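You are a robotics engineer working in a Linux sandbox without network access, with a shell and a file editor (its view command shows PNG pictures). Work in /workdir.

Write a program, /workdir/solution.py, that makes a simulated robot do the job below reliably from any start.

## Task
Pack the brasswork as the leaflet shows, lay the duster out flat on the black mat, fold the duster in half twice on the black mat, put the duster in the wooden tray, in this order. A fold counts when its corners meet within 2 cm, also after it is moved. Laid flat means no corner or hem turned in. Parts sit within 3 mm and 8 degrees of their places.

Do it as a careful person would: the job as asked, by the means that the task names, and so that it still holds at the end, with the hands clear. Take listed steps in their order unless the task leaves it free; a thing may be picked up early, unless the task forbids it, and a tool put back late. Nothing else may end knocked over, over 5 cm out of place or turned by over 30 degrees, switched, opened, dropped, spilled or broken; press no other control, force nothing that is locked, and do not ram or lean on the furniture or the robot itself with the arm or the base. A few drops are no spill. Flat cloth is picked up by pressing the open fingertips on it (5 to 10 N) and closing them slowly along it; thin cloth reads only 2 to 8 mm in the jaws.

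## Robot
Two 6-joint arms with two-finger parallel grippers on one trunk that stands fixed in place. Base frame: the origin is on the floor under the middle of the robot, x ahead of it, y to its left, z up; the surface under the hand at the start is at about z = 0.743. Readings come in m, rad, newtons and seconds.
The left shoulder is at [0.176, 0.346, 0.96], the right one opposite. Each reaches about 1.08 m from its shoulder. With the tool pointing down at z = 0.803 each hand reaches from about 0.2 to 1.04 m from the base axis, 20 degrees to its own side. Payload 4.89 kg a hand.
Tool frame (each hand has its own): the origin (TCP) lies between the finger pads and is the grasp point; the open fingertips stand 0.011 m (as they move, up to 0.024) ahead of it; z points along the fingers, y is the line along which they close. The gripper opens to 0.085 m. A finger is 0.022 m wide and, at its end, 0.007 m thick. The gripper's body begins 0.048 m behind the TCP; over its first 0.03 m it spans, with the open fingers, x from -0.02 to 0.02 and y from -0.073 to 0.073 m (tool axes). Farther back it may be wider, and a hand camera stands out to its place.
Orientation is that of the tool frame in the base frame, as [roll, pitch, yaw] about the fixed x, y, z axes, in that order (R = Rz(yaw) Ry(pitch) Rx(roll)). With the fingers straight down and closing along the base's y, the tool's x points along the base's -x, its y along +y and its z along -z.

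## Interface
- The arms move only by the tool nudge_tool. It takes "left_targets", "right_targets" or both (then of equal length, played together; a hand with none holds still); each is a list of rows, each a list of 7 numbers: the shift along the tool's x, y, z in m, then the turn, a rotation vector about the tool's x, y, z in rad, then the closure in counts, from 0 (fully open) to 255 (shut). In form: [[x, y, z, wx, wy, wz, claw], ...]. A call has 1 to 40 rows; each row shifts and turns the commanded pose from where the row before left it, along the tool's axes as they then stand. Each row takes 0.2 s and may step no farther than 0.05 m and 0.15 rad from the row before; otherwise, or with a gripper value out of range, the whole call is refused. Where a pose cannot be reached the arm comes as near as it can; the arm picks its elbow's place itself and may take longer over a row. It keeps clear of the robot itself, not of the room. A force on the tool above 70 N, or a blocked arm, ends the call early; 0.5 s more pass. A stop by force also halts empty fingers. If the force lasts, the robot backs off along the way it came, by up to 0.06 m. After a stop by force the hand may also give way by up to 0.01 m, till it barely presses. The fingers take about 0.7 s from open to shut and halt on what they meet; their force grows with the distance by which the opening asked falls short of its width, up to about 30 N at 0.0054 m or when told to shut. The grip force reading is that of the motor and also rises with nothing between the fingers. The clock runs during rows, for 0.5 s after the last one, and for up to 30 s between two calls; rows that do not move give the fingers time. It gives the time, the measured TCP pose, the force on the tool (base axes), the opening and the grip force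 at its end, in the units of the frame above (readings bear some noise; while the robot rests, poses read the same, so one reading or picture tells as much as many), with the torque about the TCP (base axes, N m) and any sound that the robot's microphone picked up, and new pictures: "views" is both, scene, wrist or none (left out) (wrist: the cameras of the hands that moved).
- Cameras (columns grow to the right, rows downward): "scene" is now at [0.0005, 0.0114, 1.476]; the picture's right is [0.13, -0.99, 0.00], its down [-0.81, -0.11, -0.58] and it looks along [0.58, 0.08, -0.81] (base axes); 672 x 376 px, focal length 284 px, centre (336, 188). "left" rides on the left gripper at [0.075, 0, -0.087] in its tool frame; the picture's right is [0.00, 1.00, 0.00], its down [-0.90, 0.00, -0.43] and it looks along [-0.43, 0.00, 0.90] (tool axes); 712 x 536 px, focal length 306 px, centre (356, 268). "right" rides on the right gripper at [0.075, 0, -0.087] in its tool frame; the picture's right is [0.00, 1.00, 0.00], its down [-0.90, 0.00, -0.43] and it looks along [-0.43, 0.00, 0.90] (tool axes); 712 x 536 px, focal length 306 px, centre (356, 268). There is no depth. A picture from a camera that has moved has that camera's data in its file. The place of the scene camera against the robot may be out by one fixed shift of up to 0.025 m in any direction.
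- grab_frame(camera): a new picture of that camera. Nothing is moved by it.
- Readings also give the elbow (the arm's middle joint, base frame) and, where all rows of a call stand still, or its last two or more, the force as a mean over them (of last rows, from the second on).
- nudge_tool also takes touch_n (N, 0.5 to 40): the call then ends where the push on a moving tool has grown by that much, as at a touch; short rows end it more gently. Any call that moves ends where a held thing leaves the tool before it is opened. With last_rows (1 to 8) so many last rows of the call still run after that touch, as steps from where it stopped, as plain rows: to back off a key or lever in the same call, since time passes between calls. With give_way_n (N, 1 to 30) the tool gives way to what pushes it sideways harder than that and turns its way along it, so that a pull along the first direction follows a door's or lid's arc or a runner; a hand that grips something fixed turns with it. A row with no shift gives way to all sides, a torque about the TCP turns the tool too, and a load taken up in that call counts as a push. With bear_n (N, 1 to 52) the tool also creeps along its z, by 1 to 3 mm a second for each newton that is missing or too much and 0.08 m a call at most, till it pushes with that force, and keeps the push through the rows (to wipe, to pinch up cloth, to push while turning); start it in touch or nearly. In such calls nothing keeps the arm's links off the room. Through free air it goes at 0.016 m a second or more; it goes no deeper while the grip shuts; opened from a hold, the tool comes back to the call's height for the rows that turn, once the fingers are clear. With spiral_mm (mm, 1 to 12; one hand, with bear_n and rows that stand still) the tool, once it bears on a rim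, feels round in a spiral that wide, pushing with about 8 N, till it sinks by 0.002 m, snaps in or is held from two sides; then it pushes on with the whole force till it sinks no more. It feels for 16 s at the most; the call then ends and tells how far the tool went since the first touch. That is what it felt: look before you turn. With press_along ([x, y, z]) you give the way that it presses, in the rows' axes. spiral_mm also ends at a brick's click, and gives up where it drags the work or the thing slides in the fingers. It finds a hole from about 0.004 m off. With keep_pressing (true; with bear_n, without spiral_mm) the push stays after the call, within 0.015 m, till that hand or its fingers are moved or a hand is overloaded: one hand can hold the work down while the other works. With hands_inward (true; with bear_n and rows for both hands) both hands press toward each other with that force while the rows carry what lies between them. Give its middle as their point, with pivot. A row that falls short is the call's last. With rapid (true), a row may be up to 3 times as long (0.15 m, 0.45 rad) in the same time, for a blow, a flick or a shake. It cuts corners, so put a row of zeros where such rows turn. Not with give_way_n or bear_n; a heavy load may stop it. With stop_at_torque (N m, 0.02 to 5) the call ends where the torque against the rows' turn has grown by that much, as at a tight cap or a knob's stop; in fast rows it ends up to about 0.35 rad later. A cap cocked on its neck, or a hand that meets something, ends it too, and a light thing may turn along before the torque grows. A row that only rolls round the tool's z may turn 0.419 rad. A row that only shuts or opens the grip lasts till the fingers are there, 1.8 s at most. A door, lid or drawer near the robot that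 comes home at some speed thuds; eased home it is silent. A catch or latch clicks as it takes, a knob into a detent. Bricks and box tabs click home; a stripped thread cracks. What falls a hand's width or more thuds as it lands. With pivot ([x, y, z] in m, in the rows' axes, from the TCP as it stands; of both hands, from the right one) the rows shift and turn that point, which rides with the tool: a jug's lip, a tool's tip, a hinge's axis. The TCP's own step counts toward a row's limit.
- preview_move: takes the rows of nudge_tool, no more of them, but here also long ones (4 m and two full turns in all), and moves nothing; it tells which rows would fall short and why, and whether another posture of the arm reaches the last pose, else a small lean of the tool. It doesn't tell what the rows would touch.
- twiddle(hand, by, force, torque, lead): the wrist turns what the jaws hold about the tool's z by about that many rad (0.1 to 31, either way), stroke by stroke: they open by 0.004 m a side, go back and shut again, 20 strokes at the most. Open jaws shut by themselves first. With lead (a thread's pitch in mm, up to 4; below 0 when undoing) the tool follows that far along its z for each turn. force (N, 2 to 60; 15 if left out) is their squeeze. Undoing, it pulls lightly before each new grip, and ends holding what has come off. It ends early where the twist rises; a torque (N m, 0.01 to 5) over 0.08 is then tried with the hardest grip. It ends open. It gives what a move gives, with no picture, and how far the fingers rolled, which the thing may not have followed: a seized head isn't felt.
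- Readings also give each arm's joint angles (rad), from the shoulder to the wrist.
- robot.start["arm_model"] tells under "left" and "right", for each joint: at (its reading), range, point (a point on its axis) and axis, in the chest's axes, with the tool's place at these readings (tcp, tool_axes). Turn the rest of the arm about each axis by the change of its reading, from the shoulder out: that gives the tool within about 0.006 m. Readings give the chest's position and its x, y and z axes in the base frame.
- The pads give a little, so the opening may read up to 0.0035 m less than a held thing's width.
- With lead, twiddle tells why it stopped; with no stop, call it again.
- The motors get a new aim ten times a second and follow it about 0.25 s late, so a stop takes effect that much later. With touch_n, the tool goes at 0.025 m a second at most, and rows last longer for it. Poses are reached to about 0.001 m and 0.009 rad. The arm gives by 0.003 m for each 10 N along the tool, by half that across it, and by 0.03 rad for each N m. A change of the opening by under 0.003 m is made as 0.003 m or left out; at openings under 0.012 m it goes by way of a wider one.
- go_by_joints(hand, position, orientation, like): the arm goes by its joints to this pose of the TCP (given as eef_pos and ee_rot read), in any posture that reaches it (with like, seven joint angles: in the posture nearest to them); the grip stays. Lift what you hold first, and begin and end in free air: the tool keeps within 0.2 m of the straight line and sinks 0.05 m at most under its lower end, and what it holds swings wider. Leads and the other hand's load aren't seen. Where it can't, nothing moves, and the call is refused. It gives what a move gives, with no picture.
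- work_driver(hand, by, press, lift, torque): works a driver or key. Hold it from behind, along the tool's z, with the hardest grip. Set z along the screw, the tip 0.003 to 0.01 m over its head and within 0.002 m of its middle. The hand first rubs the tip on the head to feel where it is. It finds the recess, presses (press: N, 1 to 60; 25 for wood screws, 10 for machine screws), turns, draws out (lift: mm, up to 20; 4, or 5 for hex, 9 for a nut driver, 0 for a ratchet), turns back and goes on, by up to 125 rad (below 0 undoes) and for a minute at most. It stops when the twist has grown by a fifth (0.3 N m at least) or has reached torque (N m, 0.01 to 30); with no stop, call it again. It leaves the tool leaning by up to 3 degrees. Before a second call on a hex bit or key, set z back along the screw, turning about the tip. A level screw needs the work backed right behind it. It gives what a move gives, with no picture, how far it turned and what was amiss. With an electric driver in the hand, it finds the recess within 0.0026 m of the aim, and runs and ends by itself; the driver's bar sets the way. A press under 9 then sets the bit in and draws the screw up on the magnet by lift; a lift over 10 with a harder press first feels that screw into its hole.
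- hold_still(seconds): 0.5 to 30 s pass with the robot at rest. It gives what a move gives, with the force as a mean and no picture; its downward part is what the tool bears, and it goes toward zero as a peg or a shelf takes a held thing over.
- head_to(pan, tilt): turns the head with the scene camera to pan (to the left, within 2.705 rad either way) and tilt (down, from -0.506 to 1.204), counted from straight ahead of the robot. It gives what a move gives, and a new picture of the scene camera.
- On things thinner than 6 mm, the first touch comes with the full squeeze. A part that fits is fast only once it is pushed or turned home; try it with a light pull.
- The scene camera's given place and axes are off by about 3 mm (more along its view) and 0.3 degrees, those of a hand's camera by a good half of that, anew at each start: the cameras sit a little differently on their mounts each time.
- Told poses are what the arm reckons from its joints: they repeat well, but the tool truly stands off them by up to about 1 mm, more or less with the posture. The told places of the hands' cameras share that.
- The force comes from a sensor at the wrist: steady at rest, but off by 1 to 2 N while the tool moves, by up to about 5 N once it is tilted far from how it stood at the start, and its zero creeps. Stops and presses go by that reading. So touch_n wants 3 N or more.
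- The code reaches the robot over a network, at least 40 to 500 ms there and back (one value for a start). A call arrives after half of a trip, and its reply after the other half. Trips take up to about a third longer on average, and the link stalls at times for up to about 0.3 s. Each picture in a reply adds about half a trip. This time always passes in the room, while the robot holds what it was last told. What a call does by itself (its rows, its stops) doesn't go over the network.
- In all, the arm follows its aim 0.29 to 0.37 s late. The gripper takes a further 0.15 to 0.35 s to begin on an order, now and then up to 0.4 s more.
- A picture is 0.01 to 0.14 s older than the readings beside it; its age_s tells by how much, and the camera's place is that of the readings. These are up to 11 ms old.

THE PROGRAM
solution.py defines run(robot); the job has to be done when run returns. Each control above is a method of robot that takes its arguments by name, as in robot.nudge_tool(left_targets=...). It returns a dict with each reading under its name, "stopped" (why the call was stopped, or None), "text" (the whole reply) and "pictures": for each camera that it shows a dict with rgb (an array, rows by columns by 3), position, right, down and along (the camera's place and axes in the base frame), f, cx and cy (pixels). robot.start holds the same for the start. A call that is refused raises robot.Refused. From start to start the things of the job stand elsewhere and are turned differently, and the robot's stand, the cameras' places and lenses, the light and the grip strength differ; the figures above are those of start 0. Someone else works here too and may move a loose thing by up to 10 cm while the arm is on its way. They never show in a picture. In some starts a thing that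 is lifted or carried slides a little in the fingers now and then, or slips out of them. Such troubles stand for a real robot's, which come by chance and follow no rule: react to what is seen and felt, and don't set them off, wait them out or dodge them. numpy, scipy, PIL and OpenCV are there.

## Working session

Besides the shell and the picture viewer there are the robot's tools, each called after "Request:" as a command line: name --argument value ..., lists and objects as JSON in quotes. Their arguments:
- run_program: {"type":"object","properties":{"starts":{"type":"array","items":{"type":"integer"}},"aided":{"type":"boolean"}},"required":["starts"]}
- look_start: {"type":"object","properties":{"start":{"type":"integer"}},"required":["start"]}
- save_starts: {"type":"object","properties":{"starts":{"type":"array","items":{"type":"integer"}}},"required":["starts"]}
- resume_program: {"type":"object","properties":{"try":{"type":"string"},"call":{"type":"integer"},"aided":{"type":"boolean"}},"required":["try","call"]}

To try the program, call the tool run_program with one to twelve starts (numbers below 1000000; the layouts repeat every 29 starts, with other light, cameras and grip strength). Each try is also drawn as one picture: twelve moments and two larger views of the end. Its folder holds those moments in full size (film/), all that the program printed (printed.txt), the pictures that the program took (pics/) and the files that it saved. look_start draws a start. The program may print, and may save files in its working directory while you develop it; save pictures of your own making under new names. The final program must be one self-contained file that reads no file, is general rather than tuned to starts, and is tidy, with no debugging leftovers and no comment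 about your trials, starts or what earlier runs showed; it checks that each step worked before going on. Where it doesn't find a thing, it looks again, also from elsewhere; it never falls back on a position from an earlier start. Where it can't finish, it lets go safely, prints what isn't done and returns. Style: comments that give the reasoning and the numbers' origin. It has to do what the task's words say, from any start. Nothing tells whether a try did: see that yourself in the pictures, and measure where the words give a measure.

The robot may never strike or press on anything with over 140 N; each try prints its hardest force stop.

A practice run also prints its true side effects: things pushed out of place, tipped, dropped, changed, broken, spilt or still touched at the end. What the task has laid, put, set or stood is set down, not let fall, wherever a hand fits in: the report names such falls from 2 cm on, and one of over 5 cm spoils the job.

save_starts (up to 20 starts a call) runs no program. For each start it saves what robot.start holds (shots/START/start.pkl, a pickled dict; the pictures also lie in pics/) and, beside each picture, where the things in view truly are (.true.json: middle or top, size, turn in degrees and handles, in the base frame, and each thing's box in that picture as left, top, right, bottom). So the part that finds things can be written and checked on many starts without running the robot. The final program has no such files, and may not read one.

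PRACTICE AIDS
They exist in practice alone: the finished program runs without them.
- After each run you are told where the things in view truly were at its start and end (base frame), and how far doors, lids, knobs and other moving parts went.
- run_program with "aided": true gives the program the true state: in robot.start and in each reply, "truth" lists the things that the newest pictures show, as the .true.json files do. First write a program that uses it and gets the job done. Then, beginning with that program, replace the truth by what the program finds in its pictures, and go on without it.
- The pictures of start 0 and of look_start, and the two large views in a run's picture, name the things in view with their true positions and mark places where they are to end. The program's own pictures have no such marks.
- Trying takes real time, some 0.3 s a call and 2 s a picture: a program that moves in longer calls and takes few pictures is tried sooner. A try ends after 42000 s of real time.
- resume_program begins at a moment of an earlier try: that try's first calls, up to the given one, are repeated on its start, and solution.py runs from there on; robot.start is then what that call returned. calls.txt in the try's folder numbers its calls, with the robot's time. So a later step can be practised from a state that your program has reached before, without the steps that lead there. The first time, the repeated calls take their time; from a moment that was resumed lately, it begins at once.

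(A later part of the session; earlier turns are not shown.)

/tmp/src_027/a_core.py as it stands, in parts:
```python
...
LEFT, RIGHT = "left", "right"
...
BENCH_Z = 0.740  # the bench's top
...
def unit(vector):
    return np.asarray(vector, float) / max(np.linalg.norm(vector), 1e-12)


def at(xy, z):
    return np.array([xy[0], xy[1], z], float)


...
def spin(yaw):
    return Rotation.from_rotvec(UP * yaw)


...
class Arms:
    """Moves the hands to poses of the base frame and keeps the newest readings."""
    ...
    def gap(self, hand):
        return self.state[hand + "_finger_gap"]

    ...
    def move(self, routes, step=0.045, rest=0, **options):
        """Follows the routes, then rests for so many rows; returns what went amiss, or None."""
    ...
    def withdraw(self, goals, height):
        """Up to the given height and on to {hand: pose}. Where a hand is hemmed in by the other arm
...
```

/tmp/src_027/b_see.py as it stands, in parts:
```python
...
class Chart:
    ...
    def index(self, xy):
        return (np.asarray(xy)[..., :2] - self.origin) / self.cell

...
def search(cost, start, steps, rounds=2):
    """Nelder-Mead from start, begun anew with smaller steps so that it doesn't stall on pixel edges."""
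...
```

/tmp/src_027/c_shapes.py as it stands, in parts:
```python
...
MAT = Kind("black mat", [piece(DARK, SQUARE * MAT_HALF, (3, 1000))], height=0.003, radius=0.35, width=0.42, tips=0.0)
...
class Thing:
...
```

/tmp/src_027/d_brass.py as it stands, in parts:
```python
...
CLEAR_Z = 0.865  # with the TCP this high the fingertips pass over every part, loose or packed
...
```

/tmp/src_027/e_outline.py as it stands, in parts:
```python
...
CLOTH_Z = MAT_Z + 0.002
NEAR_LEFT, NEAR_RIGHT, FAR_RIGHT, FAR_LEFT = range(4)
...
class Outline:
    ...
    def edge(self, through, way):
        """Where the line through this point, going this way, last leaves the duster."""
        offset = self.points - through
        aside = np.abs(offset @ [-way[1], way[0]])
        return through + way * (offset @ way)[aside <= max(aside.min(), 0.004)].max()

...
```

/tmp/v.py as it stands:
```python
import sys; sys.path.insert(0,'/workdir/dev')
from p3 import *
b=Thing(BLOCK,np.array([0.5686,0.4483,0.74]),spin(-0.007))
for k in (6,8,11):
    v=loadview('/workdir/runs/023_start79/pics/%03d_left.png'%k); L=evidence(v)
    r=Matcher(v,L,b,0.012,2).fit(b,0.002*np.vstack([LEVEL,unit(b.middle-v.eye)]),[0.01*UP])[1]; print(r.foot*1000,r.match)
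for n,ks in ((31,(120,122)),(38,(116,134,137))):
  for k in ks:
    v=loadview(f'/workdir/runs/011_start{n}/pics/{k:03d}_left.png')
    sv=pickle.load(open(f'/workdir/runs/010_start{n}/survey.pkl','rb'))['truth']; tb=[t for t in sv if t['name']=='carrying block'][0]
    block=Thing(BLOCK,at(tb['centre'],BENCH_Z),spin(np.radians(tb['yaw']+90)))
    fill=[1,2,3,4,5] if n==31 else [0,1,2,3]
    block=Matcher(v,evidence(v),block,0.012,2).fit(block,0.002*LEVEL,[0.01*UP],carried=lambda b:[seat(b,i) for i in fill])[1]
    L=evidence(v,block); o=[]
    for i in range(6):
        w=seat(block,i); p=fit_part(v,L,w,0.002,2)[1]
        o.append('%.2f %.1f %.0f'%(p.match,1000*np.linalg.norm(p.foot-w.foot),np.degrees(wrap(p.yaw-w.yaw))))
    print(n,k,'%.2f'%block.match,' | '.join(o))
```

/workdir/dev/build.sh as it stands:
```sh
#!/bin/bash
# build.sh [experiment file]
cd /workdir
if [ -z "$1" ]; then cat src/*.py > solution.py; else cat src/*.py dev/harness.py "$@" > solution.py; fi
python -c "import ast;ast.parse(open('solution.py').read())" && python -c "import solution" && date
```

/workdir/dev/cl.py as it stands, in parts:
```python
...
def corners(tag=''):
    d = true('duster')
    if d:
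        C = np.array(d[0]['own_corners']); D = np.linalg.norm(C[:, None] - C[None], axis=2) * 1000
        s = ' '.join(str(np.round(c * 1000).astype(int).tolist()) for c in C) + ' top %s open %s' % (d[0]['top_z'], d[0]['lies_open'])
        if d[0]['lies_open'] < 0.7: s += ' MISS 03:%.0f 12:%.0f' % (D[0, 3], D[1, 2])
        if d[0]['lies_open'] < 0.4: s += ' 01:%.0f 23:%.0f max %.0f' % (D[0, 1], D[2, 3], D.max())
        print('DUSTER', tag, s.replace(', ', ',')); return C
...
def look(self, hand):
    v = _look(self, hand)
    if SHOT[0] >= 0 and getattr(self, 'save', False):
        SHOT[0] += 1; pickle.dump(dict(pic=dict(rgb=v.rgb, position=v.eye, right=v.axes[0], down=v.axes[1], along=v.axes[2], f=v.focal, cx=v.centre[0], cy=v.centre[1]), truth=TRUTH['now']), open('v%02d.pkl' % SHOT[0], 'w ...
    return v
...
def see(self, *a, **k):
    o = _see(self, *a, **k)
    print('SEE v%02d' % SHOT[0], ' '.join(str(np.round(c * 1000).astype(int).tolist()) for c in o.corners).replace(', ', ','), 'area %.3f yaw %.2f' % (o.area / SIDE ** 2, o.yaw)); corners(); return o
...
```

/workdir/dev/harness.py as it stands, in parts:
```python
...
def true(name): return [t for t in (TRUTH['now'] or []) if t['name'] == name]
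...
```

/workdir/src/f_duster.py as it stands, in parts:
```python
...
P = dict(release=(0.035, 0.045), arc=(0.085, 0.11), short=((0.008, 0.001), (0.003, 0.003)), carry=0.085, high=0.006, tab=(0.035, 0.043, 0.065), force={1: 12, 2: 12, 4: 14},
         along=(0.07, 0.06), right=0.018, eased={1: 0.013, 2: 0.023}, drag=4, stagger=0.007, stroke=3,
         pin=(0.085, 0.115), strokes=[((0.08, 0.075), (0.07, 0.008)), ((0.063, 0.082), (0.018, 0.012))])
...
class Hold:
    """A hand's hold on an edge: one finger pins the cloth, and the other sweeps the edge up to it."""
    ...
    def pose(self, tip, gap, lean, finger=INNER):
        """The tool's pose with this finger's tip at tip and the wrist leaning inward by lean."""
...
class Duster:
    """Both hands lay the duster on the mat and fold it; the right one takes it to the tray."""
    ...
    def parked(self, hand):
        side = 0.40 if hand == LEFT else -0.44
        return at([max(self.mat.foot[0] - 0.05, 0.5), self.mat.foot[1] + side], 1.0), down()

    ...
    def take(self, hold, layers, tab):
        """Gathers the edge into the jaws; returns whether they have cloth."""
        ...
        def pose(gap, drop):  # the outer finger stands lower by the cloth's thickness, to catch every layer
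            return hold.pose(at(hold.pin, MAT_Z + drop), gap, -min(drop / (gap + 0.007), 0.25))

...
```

```bash
cd /workdir; ls -lt dev | head -60; for f in dev/e5.py dev/e6.py dev/e7.py dev/e8.py; do echo "== $f"; cut -c1-260 $f | tail -40; done
```

```text
total 14496
-rw-r--r-- 1 agent agent    2128 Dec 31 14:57 mc.py
-rw-r--r-- 1 agent agent 1945643 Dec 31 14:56 m.png
-rw-r--r-- 1 agent agent    1091 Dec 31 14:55 stw3.py
-rw-r--r-- 1 agent agent    1128 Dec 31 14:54 it.py
-rw-r--r-- 1 agent agent    1699 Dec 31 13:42 e10.py
-rw-r--r-- 1 agent agent     925 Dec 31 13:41 miss.py
-rw-r--r-- 1 agent agent     794 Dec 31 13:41 tk1.py
-rw-r--r-- 1 agent agent     735 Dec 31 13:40 stw2.py
-rw-r--r-- 1 agent agent     766 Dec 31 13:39 tk2.py
-rw-r--r-- 1 agent agent     614 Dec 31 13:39 f1.py
-rw-r--r-- 1 agent agent     856 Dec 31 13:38 v7.py
-rw-r--r-- 1 agent agent     916 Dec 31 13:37 res.py
-rw-r--r-- 1 agent agent    4008 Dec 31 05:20 harness.py
-rw-r--r-- 1 agent agent    1148 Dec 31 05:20 fix.py
-rw-r--r-- 1 agent agent    1558 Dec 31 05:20 e9.py
-rw-r--r-- 1 agent agent    1457 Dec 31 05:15 v6.py
-rw-r--r-- 1 agent agent     877 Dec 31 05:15 v5.py
-rw-r--r-- 1 agent agent     898 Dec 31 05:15 v4.py
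-rw-r--r-- 1 agent agent     990 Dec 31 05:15 p4.py
-rw-r--r-- 1 agent agent    1582 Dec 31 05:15 p3.py
-rw-r--r-- 1 agent agent     701 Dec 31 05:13 v3.py
-rw-r--r-- 1 agent agent    1148 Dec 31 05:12 ins.py
-rw-r--r-- 1 agent agent     409 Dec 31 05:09 v2.py
-rw-r--r-- 1 agent agent    1002 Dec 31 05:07 v1.py
-rwxr-xr-x 1 agent agent    1843 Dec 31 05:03 br.sh
-rw-r--r-- 1 agent agent    5149 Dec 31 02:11 mock.py
-rw-r--r-- 1 agent agent    1657 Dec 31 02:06 e8.py
-rw-r--r-- 1 agent agent    1127 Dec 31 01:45 tk.py
-rw-r--r-- 1 agent agent     946 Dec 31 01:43 stw.py
-rw-r--r-- 1 agent agent    1432 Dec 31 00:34 e5.py
-rw-r--r-- 1 agent agent    1301 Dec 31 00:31 steps.py
-rw-r--r-- 1 agent agent    3127 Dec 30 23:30 cl.py
-rw-r--r-- 1 agent agent     846 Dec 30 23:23 trim.py
-rw-r--r-- 1 agent agent    2119 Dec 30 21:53 e7.py
-rw-r--r-- 1 agent agent     517 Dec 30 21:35 t7.py
-rw-r--r-- 1 agent agent     725 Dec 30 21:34 t6.py
-rw-r--r-- 1 agent agent    1262 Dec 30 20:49 t5.py
-rw-r--r-- 1 agent agent     791 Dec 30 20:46 rel.py
-rwxr-xr-x 1 agent agent     439 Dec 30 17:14 folds.sh
-rw-r--r-- 1 agent agent     712 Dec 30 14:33 lay.py
-rwxr-xr-x 1 agent agent     420 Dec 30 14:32 tows.sh
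-rw-r--r-- 1 agent agent     563 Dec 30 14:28 pk2.py
-rw-r--r-- 1 agent agent     433 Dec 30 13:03 e6.py
-rw-r--r-- 1 agent agent    1606 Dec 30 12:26 t4.py
-rw-r--r-- 1 agent agent     858 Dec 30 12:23 t3.py
-rw-r--r-- 1 agent agent     947 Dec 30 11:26 e4.py
-rw-r--r-- 1 agent agent     454 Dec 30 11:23 stat3.py
-rw-r--r-- 1 agent agent     666 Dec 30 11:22 stat2.py
-rw-r--r-- 1 agent agent    1656 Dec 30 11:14 e3.py
-rwxr-xr-x 1 agent agent     258 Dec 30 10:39 build.sh
-rw-r--r-- 1 agent agent      73 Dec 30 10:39 e2.py
-rw-r--r-- 1 agent agent    1474 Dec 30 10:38 t2.py
-rw-r--r-- 1 agent agent    1004 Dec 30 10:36 t.py
-rw-r--r-- 1 agent agent    1027 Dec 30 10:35 lib.py
-rw-r--r-- 1 agent agent    2042 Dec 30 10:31 p2.py
-rw-r--r-- 1 agent agent    4477 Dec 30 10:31 p1.py
-rw-r--r-- 1 agent agent 2343109 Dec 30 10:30 m2.png
-rw-r--r-- 1 agent agent     578 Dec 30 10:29 pk.py
-rw-r--r-- 1 agent agent    1304 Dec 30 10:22 e1.py
== dev/e5.py

@logged
def run(robot):
    n = layout()
    V, S = {0:(0,0),1:(1,0),2:(2,0),4:(0,1),5:(1,1),8:(2,1),10:(0,2),11:(1,2),12:(2,2),13:(0,3),14:(1,3),21:(2,3)}.get(n,(0,0))
    P.update([dict(endrows=0), dict(), dict(twist=True, endrows=0)][V])
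    P.update([dict(), dict(cap=0.5), dict(tab=(0.035, 0.043, 0.04)), dict(cap=0.08)][S])
    print('layout', n, 'V', V, 'S', S)
    arms = Arms(robot)
    arms.go(RIGHT, [0.55, -0.35, 1.0], down())
    p = Packer(arms); p.locate_block(); p.calibrate()
    arms.save = True
    d = Duster(arms)
    d.mat = d.locate(LEFT, MAT, MAT_HALF, [p.block.foot[:2] - [0.035, 0.395]])
    d.tray = d.locate(RIGHT, TRAY, TRAY_HALF, [d.mat.foot[:2] + [-0.05, -0.42]])
    o = d.lay_flat(d.mat.foot[:2] + [0.22, -0.4])
    print('FLAT')
    if not any(d.fold(o, {RIGHT: (FAR_RIGHT, NEAR_RIGHT), LEFT: (FAR_LEFT, NEAR_LEFT)}, 1) for _ in range(3)): return
    o = d.see(o.centre - [0.095, 0], 0.17)
    print('FOLD1')
    d.notes = True
    if not any(d.fold(o, {RIGHT: (NEAR_RIGHT, NEAR_LEFT), LEFT: (FAR_RIGHT, FAR_LEFT)}, 2) for _ in range(3)): return
    d.look_close(o.corners[0], unit([-1, 1])); corners('close mat v%02d' % SHOT[0])
    o = d.see(o.centre + [0, 0.095], 0.14)
    print('FOLD2')
    if not any(d.stow(o) for _ in range(3)): return
    o = d.see(d.tray.foot[:2], 0.14)
    d.look_close(o.corners[0], unit([-1, 1])); corners('close tray v%02d' % SHOT[0])
    print('DONE', d.tray.foot)
== dev/e6.py
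@logged
def run(robot):
    arms = Arms(robot)
    print(arms.can({LEFT: [(np.array([0.5,0.4,0.9]), down())]}))
    print(arms.can({LEFT: [(np.array([1.3,0.4,0.9]), down())], RIGHT: [(np.array([0.5,-0.3,0.9]), down())]}))
    for p in (0,0.1,0.2,0.3,-0.1,-0.2,-0.3):
        for yaw in (0, 1.57):
            print(p, yaw, arms.can({LEFT: [(np.array([0.318,0.478,0.9]), down(yaw,p)), (np.array([0.318,0.478,0.785]), down(yaw,p))]}))
== dev/e7.py

def setup(robot):
    arms = Arms(robot); arms.save = True
    d = Duster(arms)
    arms.look(LEFT)
    d.mat = Thing(MAT, at(true('black mat')[0]['top'], BENCH_Z), spin(0))
    return arms, d

@logged
def run(robot):
    arms, d = setup(robot)
    o = Outline(arms.look(LEFT)); corners()
    for hand, along, V in TRIALS:
        P.update(V)
        a, b, t = o.corners[[NEAR_RIGHT, FAR_RIGHT, NEAR_LEFT] if hand == RIGHT else [NEAR_LEFT, FAR_LEFT, NEAR_RIGHT]]
        inward = unit(t - a); tab = P['tab'][1]
        hold = Hold(hand, o.edge(a + along * unit(b - a), -inward) + tab * inward, inward, 0.0)
        arms.withdraw({h: d.parked(h) for h in (LEFT, RIGHT) if h != hand and arms.position(h)[2] < 0.95 or h != hand and hand == RIGHT and abs(arms.position(h)[1]) < 0.3} or {hand: (arms.position(hand), None)}, CLEAR_Z)
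        print('TRIAL', hand, along, V)
        ok = d.take(hold, 2, tab)
        arms.look(hand)
        arms.move({hand: [hold.pose(at(hold.pin + 0.01 * inward, MAT_Z + 0.015), 0.0, -0.2), hold.pose(at(hold.pin + 0.04 * inward, MAT_Z + 0.035), 0.0, -0.2)]}, step=0.015)
        v = arms.look(hand); corners('lifted')
        deep, aside = np.meshgrid(np.arange(0, 0.06, 0.002), np.arange(-0.03, 0.03, 0.002))
        pts = hold.pin + (deep[..., None] - tab) * inward + aside[..., None] * unit(b - a)
        y = v.sample(v.yellow, np.dstack([pts, np.full(deep.shape, CLOTH_Z)])).sum(0) > 3
        print('RESULT', hand, along, V, ok, 'gap', arms.gap(hand), 'bare to', 2 * int(np.argmax(np.r_[y, True])))
        arms.move({hand: [hold.pose(at(hold.pin + 0.01 * inward, MAT_Z + 0.02), 0.0, -0.1), hold.pose(at(hold.pin, MAT_Z + 0.008), 0.0, 0.0)]}, step=0.015)
        arms.claw[hand] = closure(0.04)
        arms.move({hand: [hold.pose(at(hold.pin, MAT_Z + 0.008), 0.04, 0.0)]}, step=0.006, rest=1)
        arms.go(hand, at(arms.position(hand), OVER_Z)); arms.look(hand); corners('back')
    print('DONE')
A, B = dict(eased=0.013, extra=0.0), dict(eased=0.026, extra=0.001)
TRIALS = [(RIGHT, 0.045, B), (RIGHT, 0.045, B), (RIGHT, 0.1, B), (LEFT, 0.05, B), (LEFT, 0.05, A), (LEFT, 0.1, B)]
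== dev/e8.py

@logged
def run(robot):
    n = layout()
    A, B = {0:(0,0),3:(1,0),5:(0,1),9:(1,1),11:(0,0),15:(1,0),19:(0,1),20:(1,1),22:(0,0),23:(1,0),26:(0,1),28:(1,1)}.get(n,(0,0))
    P.update([dict(), dict(tab=(0.035, 0.055, 0.065), force={1: 10, 2: 9, 4: 14}, release=(0.035, 0.045))][A])
    P.update([dict(), dict(carry=0.05)][B])
    print('layout', n, 'A', A, 'B', B)
    fixture(n)
    arms = Arms(robot)
    arms.go(RIGHT, [0.55, -0.35, 1.0], down())
    p = Packer(arms); p.calibrate()
    d = Duster(arms)
    d.mat = d.locate(LEFT, MAT, MAT_HALF, [p.block.foot[:2] - [0.035, 0.395]])
    try: p.pack(d.mat)
    except Trouble as t: print('TROUBLE', t)
    except Exception: traceback.print_exc(file=sys.stdout)
    print('PACKED')
    arms.save = True
    d.tray = d.locate(RIGHT, TRAY, TRAY_HALF, [d.mat.foot[:2] + [-0.05, -0.42]])
    o = d.lay_flat(d.mat.foot[:2] + [0.22, -0.4])
    print('FLAT')
    if not any(d.fold(o, {RIGHT: (FAR_RIGHT, NEAR_RIGHT), LEFT: (FAR_LEFT, NEAR_LEFT)}, 1) for _ in range(3)): return
    o = d.see(o.centre - [0.095, 0], 0.17)
    d.look_close(o.corners[1], unit([-1, -1])); corners('close one v%02d' % SHOT[0])
    print('FOLD1')
    d.notes = True
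    if not any(d.fold(o, {RIGHT: (NEAR_RIGHT, NEAR_LEFT), LEFT: (FAR_RIGHT, FAR_LEFT)}, 2) for _ in range(2)): return
    d.look_close(o.corners[0], unit([-1, 1])); corners('close mat v%02d' % SHOT[0])
    o = d.see(o.centre + [0, 0.095], 0.14)
    print('FOLD2')
    if not any(d.stow(o) for _ in range(3)): return
    o = d.see(d.tray.foot[:2], 0.14)
    d.look_close(o.corners[0], unit([-1, 1])); corners('close tray v%02d' % SHOT[0])
    print('DONE', d.tray.foot)
```

```bash
cd /workdir; cat > dev/drg.py <<'E'
import sys,re,glob,numpy as np
np.set_printoptions(suppress=True,precision=0,linewidth=200)
g=lambda l:np.array([eval(x) for x in re.findall(r'\[[-\d,]+\]',l)]).astype(float)
f=lambda v:'('+','.join('%d'%x for x in v)+')'
for D in sys.argv[1:]:
    L=open(D+'/log.txt').read().split('\n')
    if 'FOLD1' not in L: continue
    i=L.index('FOLD1'); j=L.index('FOLD2') if 'FOLD2' in L else len(L)
    for k in range(i,j):
        if L[k].startswith('SLIDE'):
            B=[l for l in L[:k] if l.startswith('DUSTER')][-1]; A=[l for l in L[k:] if l.startswith('DUSTER')]
            if not A: continue
            B,A=g(B),g(A[0]); m=re.search(r"\{(.*?)\}",L[k]); t=eval('{'+m.group(1)+'}')
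            if len(t)>1: continue
            a,b=map(np.array,list(t.values())[0])
            print(D[5:],'at',f(a*1000-B[1,:2]),'way',f((b-a)*1000),'pre c2-c1',f(B[2]-B[1]),'d0',f((A-B)[0,:2]),'d1',f((A-B)[1]),'d2',f((A-B)[2,:2]),'d3',f((A-B)[3,:2]),'post',f(A[2]-A[1]),L[k][m.end():][:40])
E
python dev/drg.py runs/02[34678]_start* | cut -c1-200; ls runs/027_start175; tail -5 runs/027_start175/calls.txt | cut -c1-200
```

```text
023_start70 at (28,-28) way (-1,18) pre c2-c1 (12,36,-15) d0 (0,0) d1 (-1,14,-3) d2 (0,1) d3 (0,0) post (13,23,-12)  (4,) {'force': 4, 'step': 0.005}
023_start71 at (20,-20) way (-9,13) pre c2-c1 (-4,25,-15) d0 (0,0) d1 (-11,7,-6) d2 (-2,1) d3 (0,0) post (5,19,-5)  (4,) {'force': 3, 'step': 0.005}
023_start74 at (20,-20) way (-3,8) pre c2-c1 (0,14,2) d0 (0,0) d1 (-4,7,1) d2 (-1,7) d3 (-1,5) post (3,14,-1)  (4,) {'force': 3, 'step': 0.005}
023_start74 at (20,-20) way (0,8) pre c2-c1 (3,14,-1) d0 (0,0) d1 (0,4,1) d2 (1,4) d3 (0,0) post (4,14,-4)  (4,) {'force': 3, 'step': 0.005}
023_start75 at (35,-35) way (-4,8) pre c2-c1 (1,18,-8) d0 (0,0) d1 (-5,4,1) d2 (0,4) d3 (0,0) post (6,18,-8)  (4,) {'force': 6, 'step': 0.005}
023_start76 at (28,-28) way (-5,15) pre c2-c1 (0,25,-19) d0 (0,0) d1 (-6,13,0) d2 (-3,11) d3 (0,1) post (3,23,-19)  (4,) {'force': 4, 'step': 0.005}
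023_start76 at (28,-28) way (0,9) pre c2-c1 (3,23,-19) d0 (0,0) d1 (0,6,-1) d2 (1,3) d3 (0,1) post (4,20,-18)  (4,) {'force': 4, 'step': 0.005}
023_start77 at (20,-20) way (-13,2) pre c2-c1 (-7,17,-7) d0 (0,0) d1 (-16,-1,0) d2 (-5,0) d3 (-1,-1) post (4,18,-7)  (4,) {'force': 3, 'step': 0.005}
023_start80 at (20,-20) way (-8,6) pre c2-c1 (-7,10,-12) d0 (0,0) d1 (-14,-8,-1) d2 (-2,1) d3 (-1,0) post (5,19,-11)  (4,) {'force': 3, 'step': 0.005}
023_start80 at (20,-20) way (5,15) pre c2-c1 (5,19,-11) d0 (0,0) d1 (6,13,0) d2 (5,10) d3 (3,5) post (4,16,-13)  (4,) {'force': 3, 'step': 0.005}
027_start175 at (27,-119) way (-11,-11) pre c2-c1 (-12,-6,-8) d0 (0,0) d1 (-14,-12,0) d2 (-3,-3) d3 (-2,-3) post (-1,3,-7)  (4,) {'force': 4, 'step': 0.005}
027_start176 at (25,-118) way (-9,-6) pre c2-c1 (-6,0,-6) d0 (0,0) d1 (-16,-8,-1) d2 (-2,-1) d3 (-1,-1) post (8,7,-5)  (4,) {'force': 4, 'step': 0.005}
027_start178 at (24,-118) way (-2,-16) pre c2-c1 (-9,-8,0) d0 (0,0) d1 (-11,-14,3) d2 (-7,-13) d3 (-4,-6) post (-5,-7,-1)  (4,) {'force': 4, 'step': 0.005}
027_start180 at (27,-119) way (-5,-8) pre c2-c1 (-9,-6,-4) d0 (0,0) d1 (-4,-5,1) d2 (-2,-2) d3 (0,1) post (-7,-3,-4)  (4,) {'force': 4, 'step': 0.005}
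027_start181 at (25,-33) way (2,16) pre c2-c1 (2,15,-7) d0 (0,0) d1 (4,15,0) d2 (6,13) d3 (3,10) post (4,13,-7)  (4,) {'force': 4, 'step': 0.005}
027_start183 at (24,-27) way (4,15) pre c2-c1 (-2,9,-5) d0 (0,0) d1 (4,13,1) d2 (1,6) d3 (0,0) post (-5,2,-5)  (4,) {'force': 4, 'step': 0.005}
027_start184 at (25,-35) way (-14,8) pre c2-c1 (-22,-9,-9) d0 (0,0) d1 (-18,1,-4) d2 (-10,3) d3 (-5,1) post (-14,-7,-5)  (4,) {'force': 4, 'step': 0.005}
027_start186 at (28,-29) way (-28,1) pre c2-c1 (-26,-2,-5) d0 (0,0) d1 (-30,-6,-3) d2 (-17,-4) d3 (-12,-3) post (-13,0,-3)  (4,) {'force': 4, 'step': 0.005}
027_start187 at (26,-28) way (8,14) pre c2-c1 (0,12,-5) d0 (0,0) d1 (8,14,1) d2 (8,13) d3 (2,3) post (0,11,-9)  (4,) {'force': 4, 'step': 0.005}
027_start197 at (27,-28) way (-10,2) pre c2-c1 (-12,-3,-4) d0 (0,0) d1 (-11,0,0) d2 (-3,1) d3 (0,0) post (-4,-2,-5)  (4,) {'force': 4, 'step': 0.005}
027_start198 at (25,-121) way (-12,-5) pre c2-c1 (-5,-8,-7) d0 (0,0) d1 (-8,-4,-1) d2 (-7,-5) d3 (0,0) post (-4,-9,-6)  (4,) {'force': 4, 'step': 0.005}
028_start203 at (28,-120) way (-4,-8) pre c2-c1 (-5,-8,-11) d0 (0,0) d1 (-2,-4,0) d2 (0,0) d3 (0,0) post (-3,-4,-11)  (4,) {'force': 4, 'step': 0.005}
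028_start206 at (30,-30) way (-27,24) pre c2-c1 (-25,12,-6) d0 (0,0) d1 (-28,16,-1) d2 (-24,12) d3 (-10,6) post (-21,8,-9)  (4,) {'force': 4, 'step': 0.005}
028_start208 at (27,-28) way (1,18) pre c2-c1 (0,5,-6) d0 (0,0) d1 (3,13,-1) d2 (2,9) d3 (0,0) post (-1,1,-4)  (4,) {'force': 4, 'step': 0.005}
028_start214 at (31,-28) way (-18,9) pre c2-c1 (-17,4,-4) d0 (0,0) d1 (-20,5,0) d2 (-16,2) d3 (-5,0) post (-13,1,-6)  (4,) {'force': 4, 'step': 0.005}
028_start217 at (27,-27) way (14,13) pre c2-c1 (7,6,-2) d0 (0,0) d1 (9,10,3) d2 (9,9) d3 (8,9) post (7,5,-5)  (4,) {'force': 4, 'step': 0.005}
028_start218 at (6,-77) way (-38,5) pre c2-c1 (-34,3,1) d0 (0,0) d1 (-34,13,0) d2 (-36,-3) d3 (-24,1) post (-36,-13,-3)  (4,) {'force': 4, 'step': 0.005}
028_start218 at (24,-119) way (-23,-24) pre c2-c1 (-36,-13,-3) d0 (0,0) d1 (-9,-1,1) d2 (-1,1) d3 (-2,-3) post (-28,-11,-5)  (4,) {'force': 4, 'step': 0.005}
028_start219 at (-2,-167) way (-21,-7) pre c2-c1 (-20,5,-5) d0 (0,0) d1 (0,0,1) d2 (0,0) d3 (0,0) post (-20,5,-6)  (4,) {'force': 4, 'step': 0.005}
028_start219 at (-1,-165) way (-22,-7) pre c2-c1 (-20,5,-6) d0 (1,-1) d1 (0,-2,2) d2 (-1,-1) d3 (0,-2) post (-21,6,-7)  (4,) {'force': 4, 'step': 0.005}
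028_start220 at (27,-119) way (3,-8) pre c2-c1 (3,-6,-3) d0 (0,0) d1 (-1,-6,0) d2 (-2,-2) d3 (0,-1) post (2,-2,-3)  (4,) {'force': 4, 'step': 0.005}
028_start222 at (29,-29) way (2,20) pre c2-c1 (4,11,-5) d0 (0,0) d1 (1,15,-1) d2 (2,10) d3 (0,1) post (5,6,-6)  (4,) {'force': 4, 'step': 0.005}
028_start222 at (29,-30) way (1,7) pre c2-c1 (5,6,-6) d0 (0,0) d1 (2,7,0) d2 (0,6) d3 (0,0) post (3,5,-3)  (4,) {'force': 4, 'step': 0.005}
028_start224 at (-49,-111) way (-23,34) pre c2-c1 (-51,-2,5) d0 (0,-1) d1 (3,22,0) d2 (4,24) d3 (-2,9) post (-50,0,2)  (4,) {'force': 4, 'step': 0.005}
028_start229 at (30,-120) way (-13,-10) pre c2-c1 (-10,-8,-5) d0 (0,0) d1 (-9,-11,1) d2 (0,0) d3 (1,0) post (-1,3,-5)  (4,) {'force': 4, 'step': 0.005}
028_start231 at (15,-74) way (-19,3) pre c2-c1 (-19,-8,-2) d0 (0,0) d1 (-16,7,-4) d2 (-4,-1) d3 (0,1) post (-7,-16,0)  (4,) {'force': 4, 'step': 0.005}
028_start231 at (21,-163) way (-8,-13) pre c2-c1 (-7,-16,0) d0 (0,0) d1 (-1,-2,0) d2 (0,0) d3 (0,0) post (-6,-14,0)  (4,) {'force': 4, 'step': 0.005}
calls.txt
film
film.png
log.txt
pics
printed.txt
solution.py
v01.pkl
v02.pkl
v03.pkl
v04.pkl
v05.pkl
v06.pkl
v07.pkl
v08.pkl
v09.pkl
v10.pkl
v11.pkl
v12.pkl
v13.pkl
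v14.pkl
v15.pkl
v16.pkl
v17.pkl
v18.pkl
v19.pkl
v20.pkl
v21.pkl
v22.pkl
v23.pkl
v24.pkl
391 671.9 s nudge_tool
392 673.0 s nudge_tool
393 673.2 s preview_move
394 674.9 s nudge_tool
395 677.7 s head_to
```

```bash
cd /workdir; for s in 175 176 178 180 181 182 183 184 186 187 197 198; do echo -n "$s: "; grep -B3 '^FOLD2' runs/027_start$s/log.txt | grep -o '#[0-9]* [a-z_]*' | tail -1; done; sed -n 1,82p src/b_see.py; grep -n "def beyond" -A8 src/*.py; grep -n "^TRAY\|^MAT\|TRAY_HALF =\|MAT_HALF =\|CLEAR_Z =" src/*.py; grep -n "FOLD2" -A50 runs/027_start175/log.txt | cut -c1-220
```

```text
175: #358 grab_frame
176: #280 grab_frame
178: #282 grab_frame
180: #304 grab_frame
181: #372 grab_frame
182: #331 grab_frame
183: #386 grab_frame
184: #275 grab_frame
186: #291 grab_frame
187: #296 grab_frame
197: #386 grab_frame
198: #310 grab_frame

# --------------------------------------------------------------------------------- the pictures

FINGER_ROW = 312  # below this row of a wrist picture the open fingers hide much


class Chart:
    """A level square grid about a point; rows run along x and columns along y."""

    def __init__(self, centre, half, cell):
        self.cell = cell
        self.size = 2 * int(half / cell) + 1
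        self.origin = np.asarray(centre, float)[:2] - self.size // 2 * cell

    def place(self, row_column):
        return self.origin + np.asarray(row_column) * self.cell

    def index(self, xy):
        return (np.asarray(xy)[..., :2] - self.origin) / self.cell

    def points(self, z):
        xy = self.place(np.moveaxis(np.indices((self.size, self.size)), 0, -1))
        return np.dstack([xy, np.full(xy.shape[:2], z)])


class View:
    """A picture with its camera, and its colours as logarithms, which shade changes little."""

    BENCH_TINT = (-0.30, -0.20)  # log(R/G) and log(B/G) of the green bench under white light

    def __init__(self, picture, correction=0.0):
        self.rgb = picture["rgb"]
        self.eye = np.array(picture["position"]) + correction
        self.axes = np.array([picture["right"], picture["down"], picture["along"]], float)
        self.focal = picture["f"]
        self.centre = np.array([picture["cx"], picture["cy"]], float)
        red, green, blue = np.moveaxis(np.log(self.rgb.astype(np.float32) + 8), -1, 0)
        self.red, self.blue, self.light = red - green, blue - green, green - np.log(140, dtype=np.float32)
        # The bench serves as the grey card against the camera's colour cast and exposure. A cast trades
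        # red for blue, so their sum tells the bench (-0.5) from grey (0) beforehand.
        bench = (np.abs(self.red + self.blue + 0.5) < 0.2) & (self.red < 0) & (self.blue > -0.45) & (self.rgb[..., 1] > 50)
        if bench.sum() > 2000:
            self.red += self.BENCH_TINT[0] - np.median(self.red[bench])
            self.blue += self.BENCH_TINT[1] - np.median(self.blue[bench])
            self.light -= np.median(self.light[bench])
        self.warm = self.red - self.blue  # bench -0.1, grey 0, wood 0.3, copper 0.65, brass 0.5 to 1.5
        self.green = ramp(-self.red, 0.12, 0.22) * ramp(-self.blue, -0.05, 0.08) * (1 - ramp(self.warm, 0.1, 0.3))
        self.yellow = ramp(-self.blue, 0.3, 0.5) * ramp(self.red, -0.15, -0.05)

    def project(self, points):
        """Pixel coordinates (column, row), with the first pixel's middle at 0.5."""
        local = (np.asarray(points) - self.eye) @ self.axes.T
        return self.centre + self.focal * local[..., :2] / np.maximum(local[..., 2:], 1e-3)

    def point(self, pixels, z):
        """Where the rays through these pixels meet the height z."""
        flat = (np.asarray(pixels, float) - self.centre) / self.focal
        rays = np.concatenate([flat, np.ones_like(flat[..., :1])], -1) @ self.axes
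        return self.eye + rays * ((z - self.eye[2]) / np.minimum(rays[..., 2:], -1e-3))

    def shows(self, points):
        """Whether all these points are in the picture and clear of the wide open fingers."""
        column, row = self.project(points).T
        aside = np.abs(column - self.centre[0])
        return bool(np.all((row > 2) & (aside < self.centre[0] - 3) & (row < np.where(aside < 98, 460, FINGER_ROW))))

    def sample(self, image, points, outside=0.0):
        """The image's values at a two-dimensional array of points."""
        pixels = (self.project(points) - 0.5).astype(np.float32)
        return cv2.remap(image.astype(np.float32), pixels[..., 0], pixels[..., 1], cv2.INTER_LINEAR,
                         borderMode=cv2.BORDER_CONSTANT, borderValue=outside)


def search(cost, start, steps, rounds=2):
    """Nelder-Mead from start, begun anew with smaller steps so that it doesn't stall on pixel edges."""
    best, steps = np.zeros(len(start)), np.asarray(steps, float)
    for size in 0.3 ** np.arange(rounds):
        simplex = best + size * np.vstack([np.zeros(len(start)), np.eye(len(start))])
        best = minimize(lambda v: cost(start + v * steps), best, method="Nelder-Mead",
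                        options={"initial_simplex": simplex, "xatol": 0.15 * size, "fatol": np.inf}).x
    return start + best * steps

src/c_shapes.py:127:def beyond(thing, half, xy):
src/c_shapes.py-128-    """How far points lie outside a rectangular thing, seen from above; negative inside it."""
src/c_shapes.py-129-    return (np.abs(turned(xy - thing.foot[:2], -thing.yaw)) - half).max(-1)
src/c_shapes.py-130-
src/c_shapes.py-131-
src/c_shapes.py-132-def paint(view, things, image, corner=0.0, zoom=1, only=None):
src/c_shapes.py-133-    """Paints the things' stuffs (or only this one value) into a window of the picture."""
src/c_shapes.py-134-    for thing in things:
src/c_shapes.py-135-        for stuff, pixels in thing.outlines(view):
src/a_core.py:17:MAT_Z = 0.743    # the mat is 3 mm thick
src/c_shapes.py:63:MAT_HALF = np.array([0.210, 0.280])
src/c_shapes.py:64:MAT = Kind("black mat", [piece(DARK, SQUARE * MAT_HALF, (3, 1000))], height=0.003, radius=0.35, width=0.42, tips=0.0)
src/c_shapes.py:65:TRAY_HALF = np.array([0.125, 0.125])
src/c_shapes.py:66:TRAY = Kind("wooden tray", [piece(BROWN, SQUARE * TRAY_HALF, (0, 1000), (28, 1000))],
src/d_brass.py:5:CLEAR_Z = 0.865  # with the TCP this high the fingertips pass over every part, loose or packed
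460:FOLD2
461-  #359 preview_move  PREVIEW every row is in reach
462-  #360 nudge_tool  L[13] [0.5842 0.5039 0.999 ] F[-0.3, -1.4, -0.5] gap 0.0851 R[13] [ 0.5466 -0.3162  1.0014] F[0.2, -0.1, -0.7] gap 0.0851 t=625.0
463-  #361 grab_frame {'camera': 'right'}
464-LOCATE wooden tray [ 0.5704 -0.3349  0.74  ] yaw -0.007 m 0.95 (err mm [0.4 4.1 0. ] tilt 0 yaw -90.0) 
465-  #362 preview_move  PREVIEW every row is in reach
466-  #363 nudge_tool  L[5] [0.5851 0.5042 1.0002] F[-0.8, -1.1, -0.1] gap 0.0851 t=627.3
467-  #364 nudge_tool  R[13] [0.5247 0.1008 0.7622] F[0.3, 0.1, 0.1] gap 0.0741 t=630.7
468-  #365 nudge_tool {'bear_n': 14, 'press_along': [-0.003999989333341865, -0.08050479396694753, 0.9967461954949577]} R[7] [0.5255 0.1022 0.7599] F[-6.0, -4.1, 14.1] gap 0.0764 t=632.9
469-  #366 nudge_tool {'bear_n': 14, 'press_along': [0.003999989333341866, -0.06255128984514656, 0.9980337350130213]} R[3] [0.5256 0.1017 0.7602] F[-6.4, -4.7, 15.3] gap 0.0764 t=634.2
470-  #367 nudge_tool {'bear_n': 14, 'press_along': [0.0, -0.07452349978203518, 0.997219257726322]} R[3] [0.5255 0.1027 0.7599] F[-9.5, -5.0, 14.0] gap 0.0764 t=635.6
471-  #368 nudge_tool {'bear_n': 14, 'press_along': [-0.0019999986666669337, -0.060555461936186855, 0.9981628304214841]} R[3] [0.5256 0.1025 0.7596] F[-8.2, -3.4, 13.5] gap 0.0760 t=637.0
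472-  #369 nudge_tool {'bear_n': 14, 'press_along': [-0.002999995500002025, -0.051569536334750886, 0.9986649002289099]} R[3] [0.5256 0.1025 0.7595] F[-8.3, -3.1, 13.5] gap 0.0764 t=638.4
473-  #370 nudge_tool {'bear_n': 14, 'press_along': [0.001999998666666933, -0.04657570446060541, 0.9989127608351651]} R[7] [0.5286 0.1169 0.7676] F[-3.9, -13.8, 16.3] gap 0.0388 t=640.5
474-  #371 nudge_tool {'bear_n': 14, 'press_along': [0.0019999986666669337, -0.07552053057049903, 0.997142241341567]} R[7] [0.5274 0.135  0.7687] F[0.5, -8.6, 11.6] gap 0.0061 t=642.8
475-  #372 nudge_tool  R[2] [0.5274 0.135  0.7687] F[0.4, -8.5, 11.4] gap 0.0061 t=644.0
476-TAKE True 
477-  #373 nudge_tool  R[7] [0.5244 0.0502 0.8469] F[-0.2, 0.3, -1.2] gap 0.0061 t=646.2
478-  #374 grab_frame {'camera': 'right'}
479-DUSTER note r lifted v21 [438,143,744] [437,145,751] [435,154,747] [438,144,746] top 0.862 open 0.18 MISS 03:2 12:10 01:7 23:10 max 12
480-  #375 nudge_tool  R[21] [ 0.5701 -0.3152  0.8552] F[-0.4, 0.0, -0.8] gap 0.0061 t=651.4
481-  #376 nudge_tool  R[6] [ 0.5701 -0.3832  0.7847] F[0.5, 0.1, -0.1] gap 0.0061 t=653.4
482-  #377 nudge_tool  R[2] [ 0.57   -0.3831  0.7848] F[0.5, -0.1, -0.2] gap 0.0353 t=655.1
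483-  #378 nudge_tool  R[2] [ 0.5705 -0.383   0.8401] F[0.2, 0.0, -0.7] gap 0.0353 t=656.3
484-STOW True 
485-  #379 preview_move  PREVIEW every row is in reach
486-  #380 nudge_tool  L[7] [0.5855 0.5032 1.0001] F[-0.3, -0.9, -0.7] gap 0.0851 R[7] [ 0.5514 -0.3347  0.9515] F[-0.3, -0.5, -0.8] gap 0.0851 t=659.4
487-  #381 grab_frame {'camera': 'right'}
488-SEE v22 [479,-249] [481,-442] [679,-428] [668,-240] area 0.256 yaw 0.05
489-DUSTER  [481,-267,746] [480,-267,756] [480,-255,749] [482,-266,747] top 0.78 open 0.25 MISS 03:2 12:14 01:10 23:11 max 14
490-  #382 preview_move  PREVIEW every row is in reach
491-  #383 nudge_tool  L[10] [0.5847 0.5045 1.    ] F[-0.2, -1.1, -0.5] gap 0.0851 R[10] [ 0.4867 -0.2558  0.8074] F[0.3, -0.7, -0.3] gap 0.0851 t=662.5
492-  #384 grab_frame {'camera': 'right'}
493-TIPS 5 near [ 479. -249.] top [ 480. -268.] stack [ 481. -251.]
494-DUSTER close tray v23 [481,-267,746] [480,-267,756] [480,-255,749] [482,-266,747] top 0.78 open 0.25 MISS 03:2 12:14 01:10 23:11 max 14
495-CORNERS in the tray 0.017076108535503037
496-  #385 preview_move  PREVIEW every row is in reach
497-  #386 nudge_tool  R[12] [ 0.5853 -0.337   1.0004] F[0.0, -0.3, -0.5] gap 0.0851 t=666.0
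498-  #387 nudge_tool  L[5] [0.6689 0.4952 0.9001] F[-0.7, -0.9, -0.5] gap 0.0851 t=667.8
499-  #388 grab_frame {'camera': 'left'}
500-INSPECT None ({0, 1, 2, 3, 4, 5}, '[0.6681 0.4953 0.74  ] yaw 0.001 m 0.00 (err mm [-0.9  0.3  0. ] tilt 0 yaw -90.0)', 'l[695,556,781]/0/-90.0 v[697,496,777]/0/-158.0 l[696,434,781]/0/-90.0 c[639,435,766]/0/-131.0 w
501-  #389 nudge_tool  L[2] [0.6688 0.4953 0.9001] F[-0.6, -0.9, -0.6] gap 0.0851 t=669.8
502-  #390 preview_move  PREVIEW every row is in reach
503-  #391 nudge_tool  L[6] [0.6688 0.4949 0.9503] F[-0.5, -1.3, -0.5] gap 0.0851 t=671.9
504-  #392 nudge_tool  R[2] [ 0.5852 -0.337   1.0004] F[-0.4, 0.1, -0.5] gap 0.0851 t=673.0
505-  #393 preview_move  PREVIEW every row is in reach
506-  #394 nudge_tool  R[5] [ 0.5852 -0.337   1.0004] F[-0.3, 0.2, -0.5] gap 0.0851 t=674.9
507-All is done.
508-DONE
```

```bash
cd /workdir; for s in 203 206 208 214 217 220 222 224 231; do echo -n "$s: "; awk '/^FOLD1/{f=1} f&&/released/{print p; exit} /#[0-9]+/{p=$1" "$2}' runs/028_start$s/log.txt; done
cat > dev/e11.py <<'E'

def rel(tag, B=None):
    C = np.array(true('duster')[0]['own_corners']) * 1000; C = C - C[0]
    f = lambda v: '(' + ','.join('%d' % round(x) for x in v) + ')'
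    OUT.append(tag + ''.join(f(C[k] if B is None else (C - B)[k, :2]) for k in (1, 2, 3))); return C
OUT = []
def trial(d, o, edge='thick', along=0.5, tab=0.065, force=14, eased=0.0, lean=-0.3, back=0.085, height=0.085, again=False):
    arms = d.arms
    P['force'][4] = force; P['eased'][4] = eased
    a, b = o.corners[[NEAR_RIGHT, FAR_RIGHT] if edge == 'thick' else [FAR_LEFT, FAR_RIGHT]]
    inward = unit(o.centre - (a + b) / 2)
    if edge == 'corner': inward, along = unit(o.centre - b), 1.0
    hold = Hold(RIGHT, o.edge(a + along * (b - a), -inward) + tab * inward, inward, 0.0)
    arms.withdraw({LEFT: d.parked(LEFT)}, CLEAR_Z)
    ok = d.take(hold, 4, tab); OUT.append('take %s gap %.1f' % (ok, 1000 * arms.gap(RIGHT)))
    arms.move({RIGHT: [hold.pose(at(hold.pin - back * inward, CLOTH_Z + height), 0.0, lean)]}, step=0.018)
    arms.look(RIGHT); rel('lift', B)
    arms.move({RIGHT: [hold.pose(at(hold.pin - (back + 0.03) * inward, CLOTH_Z + height), 0.0, -0.1), hold.pose(at(hold.pin - (back + 0.09) * inward, CLOTH_Z + 0.015), 0.0, 0.0)]}, step=0.018) if not again else None
@logged
def run(robot):
    global B
    arms = Arms(robot); d = Duster(arms)
    arms.look(LEFT)
    d.mat = Thing(MAT, at(true('black mat')[0]['top'], BENCH_Z), spin(0))
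    o = d.see(np.array(true('duster')[0]['own_corners'])[0, :2] + [0.095, -0.095], 0.14)
    B = rel('pre')
    trial(d, o, again=True, **V)
    print('RESULT', V, ' '.join(OUT))
E
cat > dev/mk.sh <<'E'
#!/bin/bash
# mk.sh experiment.py 'V = dict(...)'
cd /workdir; echo "$2" > /tmp/v.py; dev/build.sh dev/cl.py $1 /tmp/v.py
E
chmod +x dev/mk.sh; dev/mk.sh dev/e11.py 'V = dict(along=0.75)'
```

```text
203: #120 grab_frame
206: #121 grab_frame
208: #128 grab_frame
214: #119 grab_frame
217: #117 grab_frame
220: #119 grab_frame
222: #107 grab_frame
224: #118 grab_frame
231: #117 grab_frame
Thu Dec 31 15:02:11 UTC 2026
```

Request:
resume_program --try "028_start222" --call 107 --aided true

```text
start 222: the program ran to its end; ended at 270 s after 18 calls; force stops 0; side effects: duster is still touched; picture: runs/029_start222/film.png
truly, at the start (base frame, m): engine lamp middle [0.57, 0.479, 0.773], turned 173.0 degrees; safety valve middle [0.466, 0.405, 0.769], turned 52.0 degrees; engine lamp middle [0.53, 0.607, 0.773], turned 13.0 degrees; grease cup middle [0.419, 0.478, 0.758], turned 29.0 degrees; whistle middle [0.56, 0.428, 0.777], turned -68.0 degrees; grease cup middle [0.557, 0.536, 0.758], turned -103.0 degrees; duster middle [0.9, -0.372, 0.741], its own corners [[0.676, -0.209, 0.744], [0.74, -0.586, 0.741], [1.114, -0.53, 0.741], [1.05, -0.153, 0.741]], 100% lying open; black mat top [0.635, 0.05, 0.743], turned 90.0 degrees; brass tray top [0.56, -0.416, 0.745], turned -93.0 degrees; carrying block middle [0.67, 0.445, 0.752], turned -90.0 degrees; leaflet middle [0.938, 0.403, 0.873], turned -75.0 degrees; wooden tray middle [0.56, -0.416, 0.754], turned -93.0 degrees
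truly, at the end (base frame, m): engine lamp middle [0.57, 0.479, 0.773], turned 173.0 degrees; safety valve middle [0.466, 0.405, 0.769], turned 52.0 degrees; whistle middle [0.56, 0.428, 0.777], turned -68.0 degrees; duster middle [0.555, 0.04, 0.775], its own corners [[0.475, 0.152, 0.744], [0.485, 0.11, 0.757], [0.49, 0.134, 0.757], [0.488, 0.147, 0.746]], 21% lying open; black mat top [0.635, 0.05, 0.743], turned 90.0 degrees; carrying block middle [0.67, 0.445, 0.752], turned -90.0 degrees; leaflet middle [0.938, 0.403, 0.873], turned -75.0 degrees; wooden tray middle [0.56, -0.416, 0.754], turned -93.0 degrees
```

```bash
cd /workdir; ls -t runs | head -3; grep -h "RESULT\|Error" runs/029*/log.txt
```

```text
029_start222
028_start224
028_start218
RESULT {'along': 0.75} pre(3,-17,18)(1,-3,12)(9,-1,2) take True gap 10.9 lift(7,-25)(14,-15)(4,-4)
```

```bash
cd /workdir; ls -la --time-style=full-iso runs/029_start222 | head; for s in 175 176 178 180 181 182 183 184 186 187 197 198; do echo -n "$s: "; grep '^DUSTER' runs/027_start$s/log.txt | grep -o "close [a-z0-9]*\|note r [a-z]*\|top [0-9.]*" | tr '\n' ' ' | sed 's/.*note r released/REL/; s/note r//g; s/close//g; s/top//g'; echo; done; ls runs/027_start176/film; python - <<'E'
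from PIL import Image
import glob
ims=[]
for s in (176,181,187,175):
    f=sorted(glob.glob('/workdir/runs/027_start%d/film/*'%s))[-1]; im=Image.open(f); print(f,im.size)
E
```

```text
total 1428
drwxr-xr-x   4 agent agent    4096 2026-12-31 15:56:36.820430124 +0000 .
drwxr-xr-x 196 agent agent    4096 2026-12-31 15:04:34.548570342 +0000 ..
-rw-r--r--   1 agent agent    2745 1970-01-01 00:00:00.000000000 +0000 calls.txt
drwxr-xr-x   2 agent agent    4096 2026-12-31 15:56:36.804430125 +0000 film
-rw-r--r--   1 agent agent 1331742 1970-01-01 00:00:00.000000000 +0000 film.png
-rw-r--r--   1 agent agent    2246 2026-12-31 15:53:42.504437953 +0000 log.txt
drwxr-xr-x   2 agent agent    4096 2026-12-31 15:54:53.649176994 +0000 pics
-rw-r--r--   1 agent agent       0 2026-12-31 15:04:35.113565179 +0000 printed.txt
-rw-r--r--   1 agent agent   99923 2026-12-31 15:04:34.569812568 +0000 solution.py
175: REL  0.781  0.781  0.781  0.783  mat  0.781  mat  0.781  0.781  lifted  0.862  0.78  tray  0.78 
176: REL  0.777  0.778  0.778  0.783  mat  0.78  mat  0.78  0.78  lifted  0.867  0.774  tray  0.774 
178: REL  0.779  0.777  0.775  0.776  mat  0.776  mat  0.776  0.776  lifted  0.866  0.781  tray  0.781 
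180: REL  0.775  0.778  0.777  0.777  mat  0.777  mat  0.776  0.776  lifted  0.865  0.785  tray  0.785 
181: REL  0.78  0.781  0.78  0.78  mat  0.78  mat  0.78  0.78  lifted  0.862  0.78  tray  0.78 
182: REL  0.783  0.784  0.784  0.779  mat  0.779  0.779  lifted  0.865  0.781  tray  0.781 
183: REL  0.772  0.772  0.772  0.772  mat  0.772  mat  0.773  0.773  lifted  0.866  0.782  tray  0.782 
184: REL  0.77  0.771  0.77  0.774  mat  0.773  mat  0.774  0.774  lifted  0.857  0.775  tray  0.775 
186: REL  0.772  0.776  0.772  0.772  mat  0.772  mat  0.773  0.773  lifted  0.859  0.777  tray  0.777 
187: REL  0.779  0.779  0.779  0.778  mat  0.778  mat  0.778  0.778  lifted  0.859  0.783  tray  0.783 
197: REL  0.774  0.774  0.775  0.775  mat  0.775  mat  0.775  0.775  lifted  0.857  0.777  tray  0.777 
198: REL  0.78  0.777  0.778  0.782  mat  0.78  mat  0.781  0.781  lifted  0.868  0.791  tray  0.791 
00_0s.png
01_30s.png
02_64s.png
03_91s.png
04_116s.png
05_144s.png
06_192s.png
07_241s.png
08_300s.png
09_376s.png
10_492s.png
11_560s.png
/workdir/runs/027_start176/film/11_560s.png (640, 400)
/workdir/runs/027_start181/film/11_748s.png (640, 400)
/workdir/runs/027_start187/film/11_616s.png (640, 400)
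/workdir/runs/027_start175/film/11_678s.png (640, 400)
```

```bash
cd /workdir; python - <<'E'
from PIL import Image
import pickle,glob,numpy as np
ims=[]
for s,vs in ((176,None),(187,None)):
    L=open('runs/027_start%d/log.txt'%s).read()
    import re
    vs=re.findall(r'SEE (v\d+)',L)[-2:]+re.findall(r'lifted (v\d+)',L)[-1:]
    for v in (vs[0],vs[2],vs[1]):
        d=pickle.load(open('runs/027_start%d/%s.pkl'%(s,v),'rb')); ims.append(Image.fromarray(d['pic']['rgb']).crop((106,0,606,500)))
W=Image.new('RGB',(1500,1000))
for i,im in enumerate(ims): W.paste(im,(i%3*500,i//3*500))
W.save('dev/m.png')
im=Image.open('runs/029_start222/film.png'); print(im.size)
E
```

```text
(1280, 1000)
```

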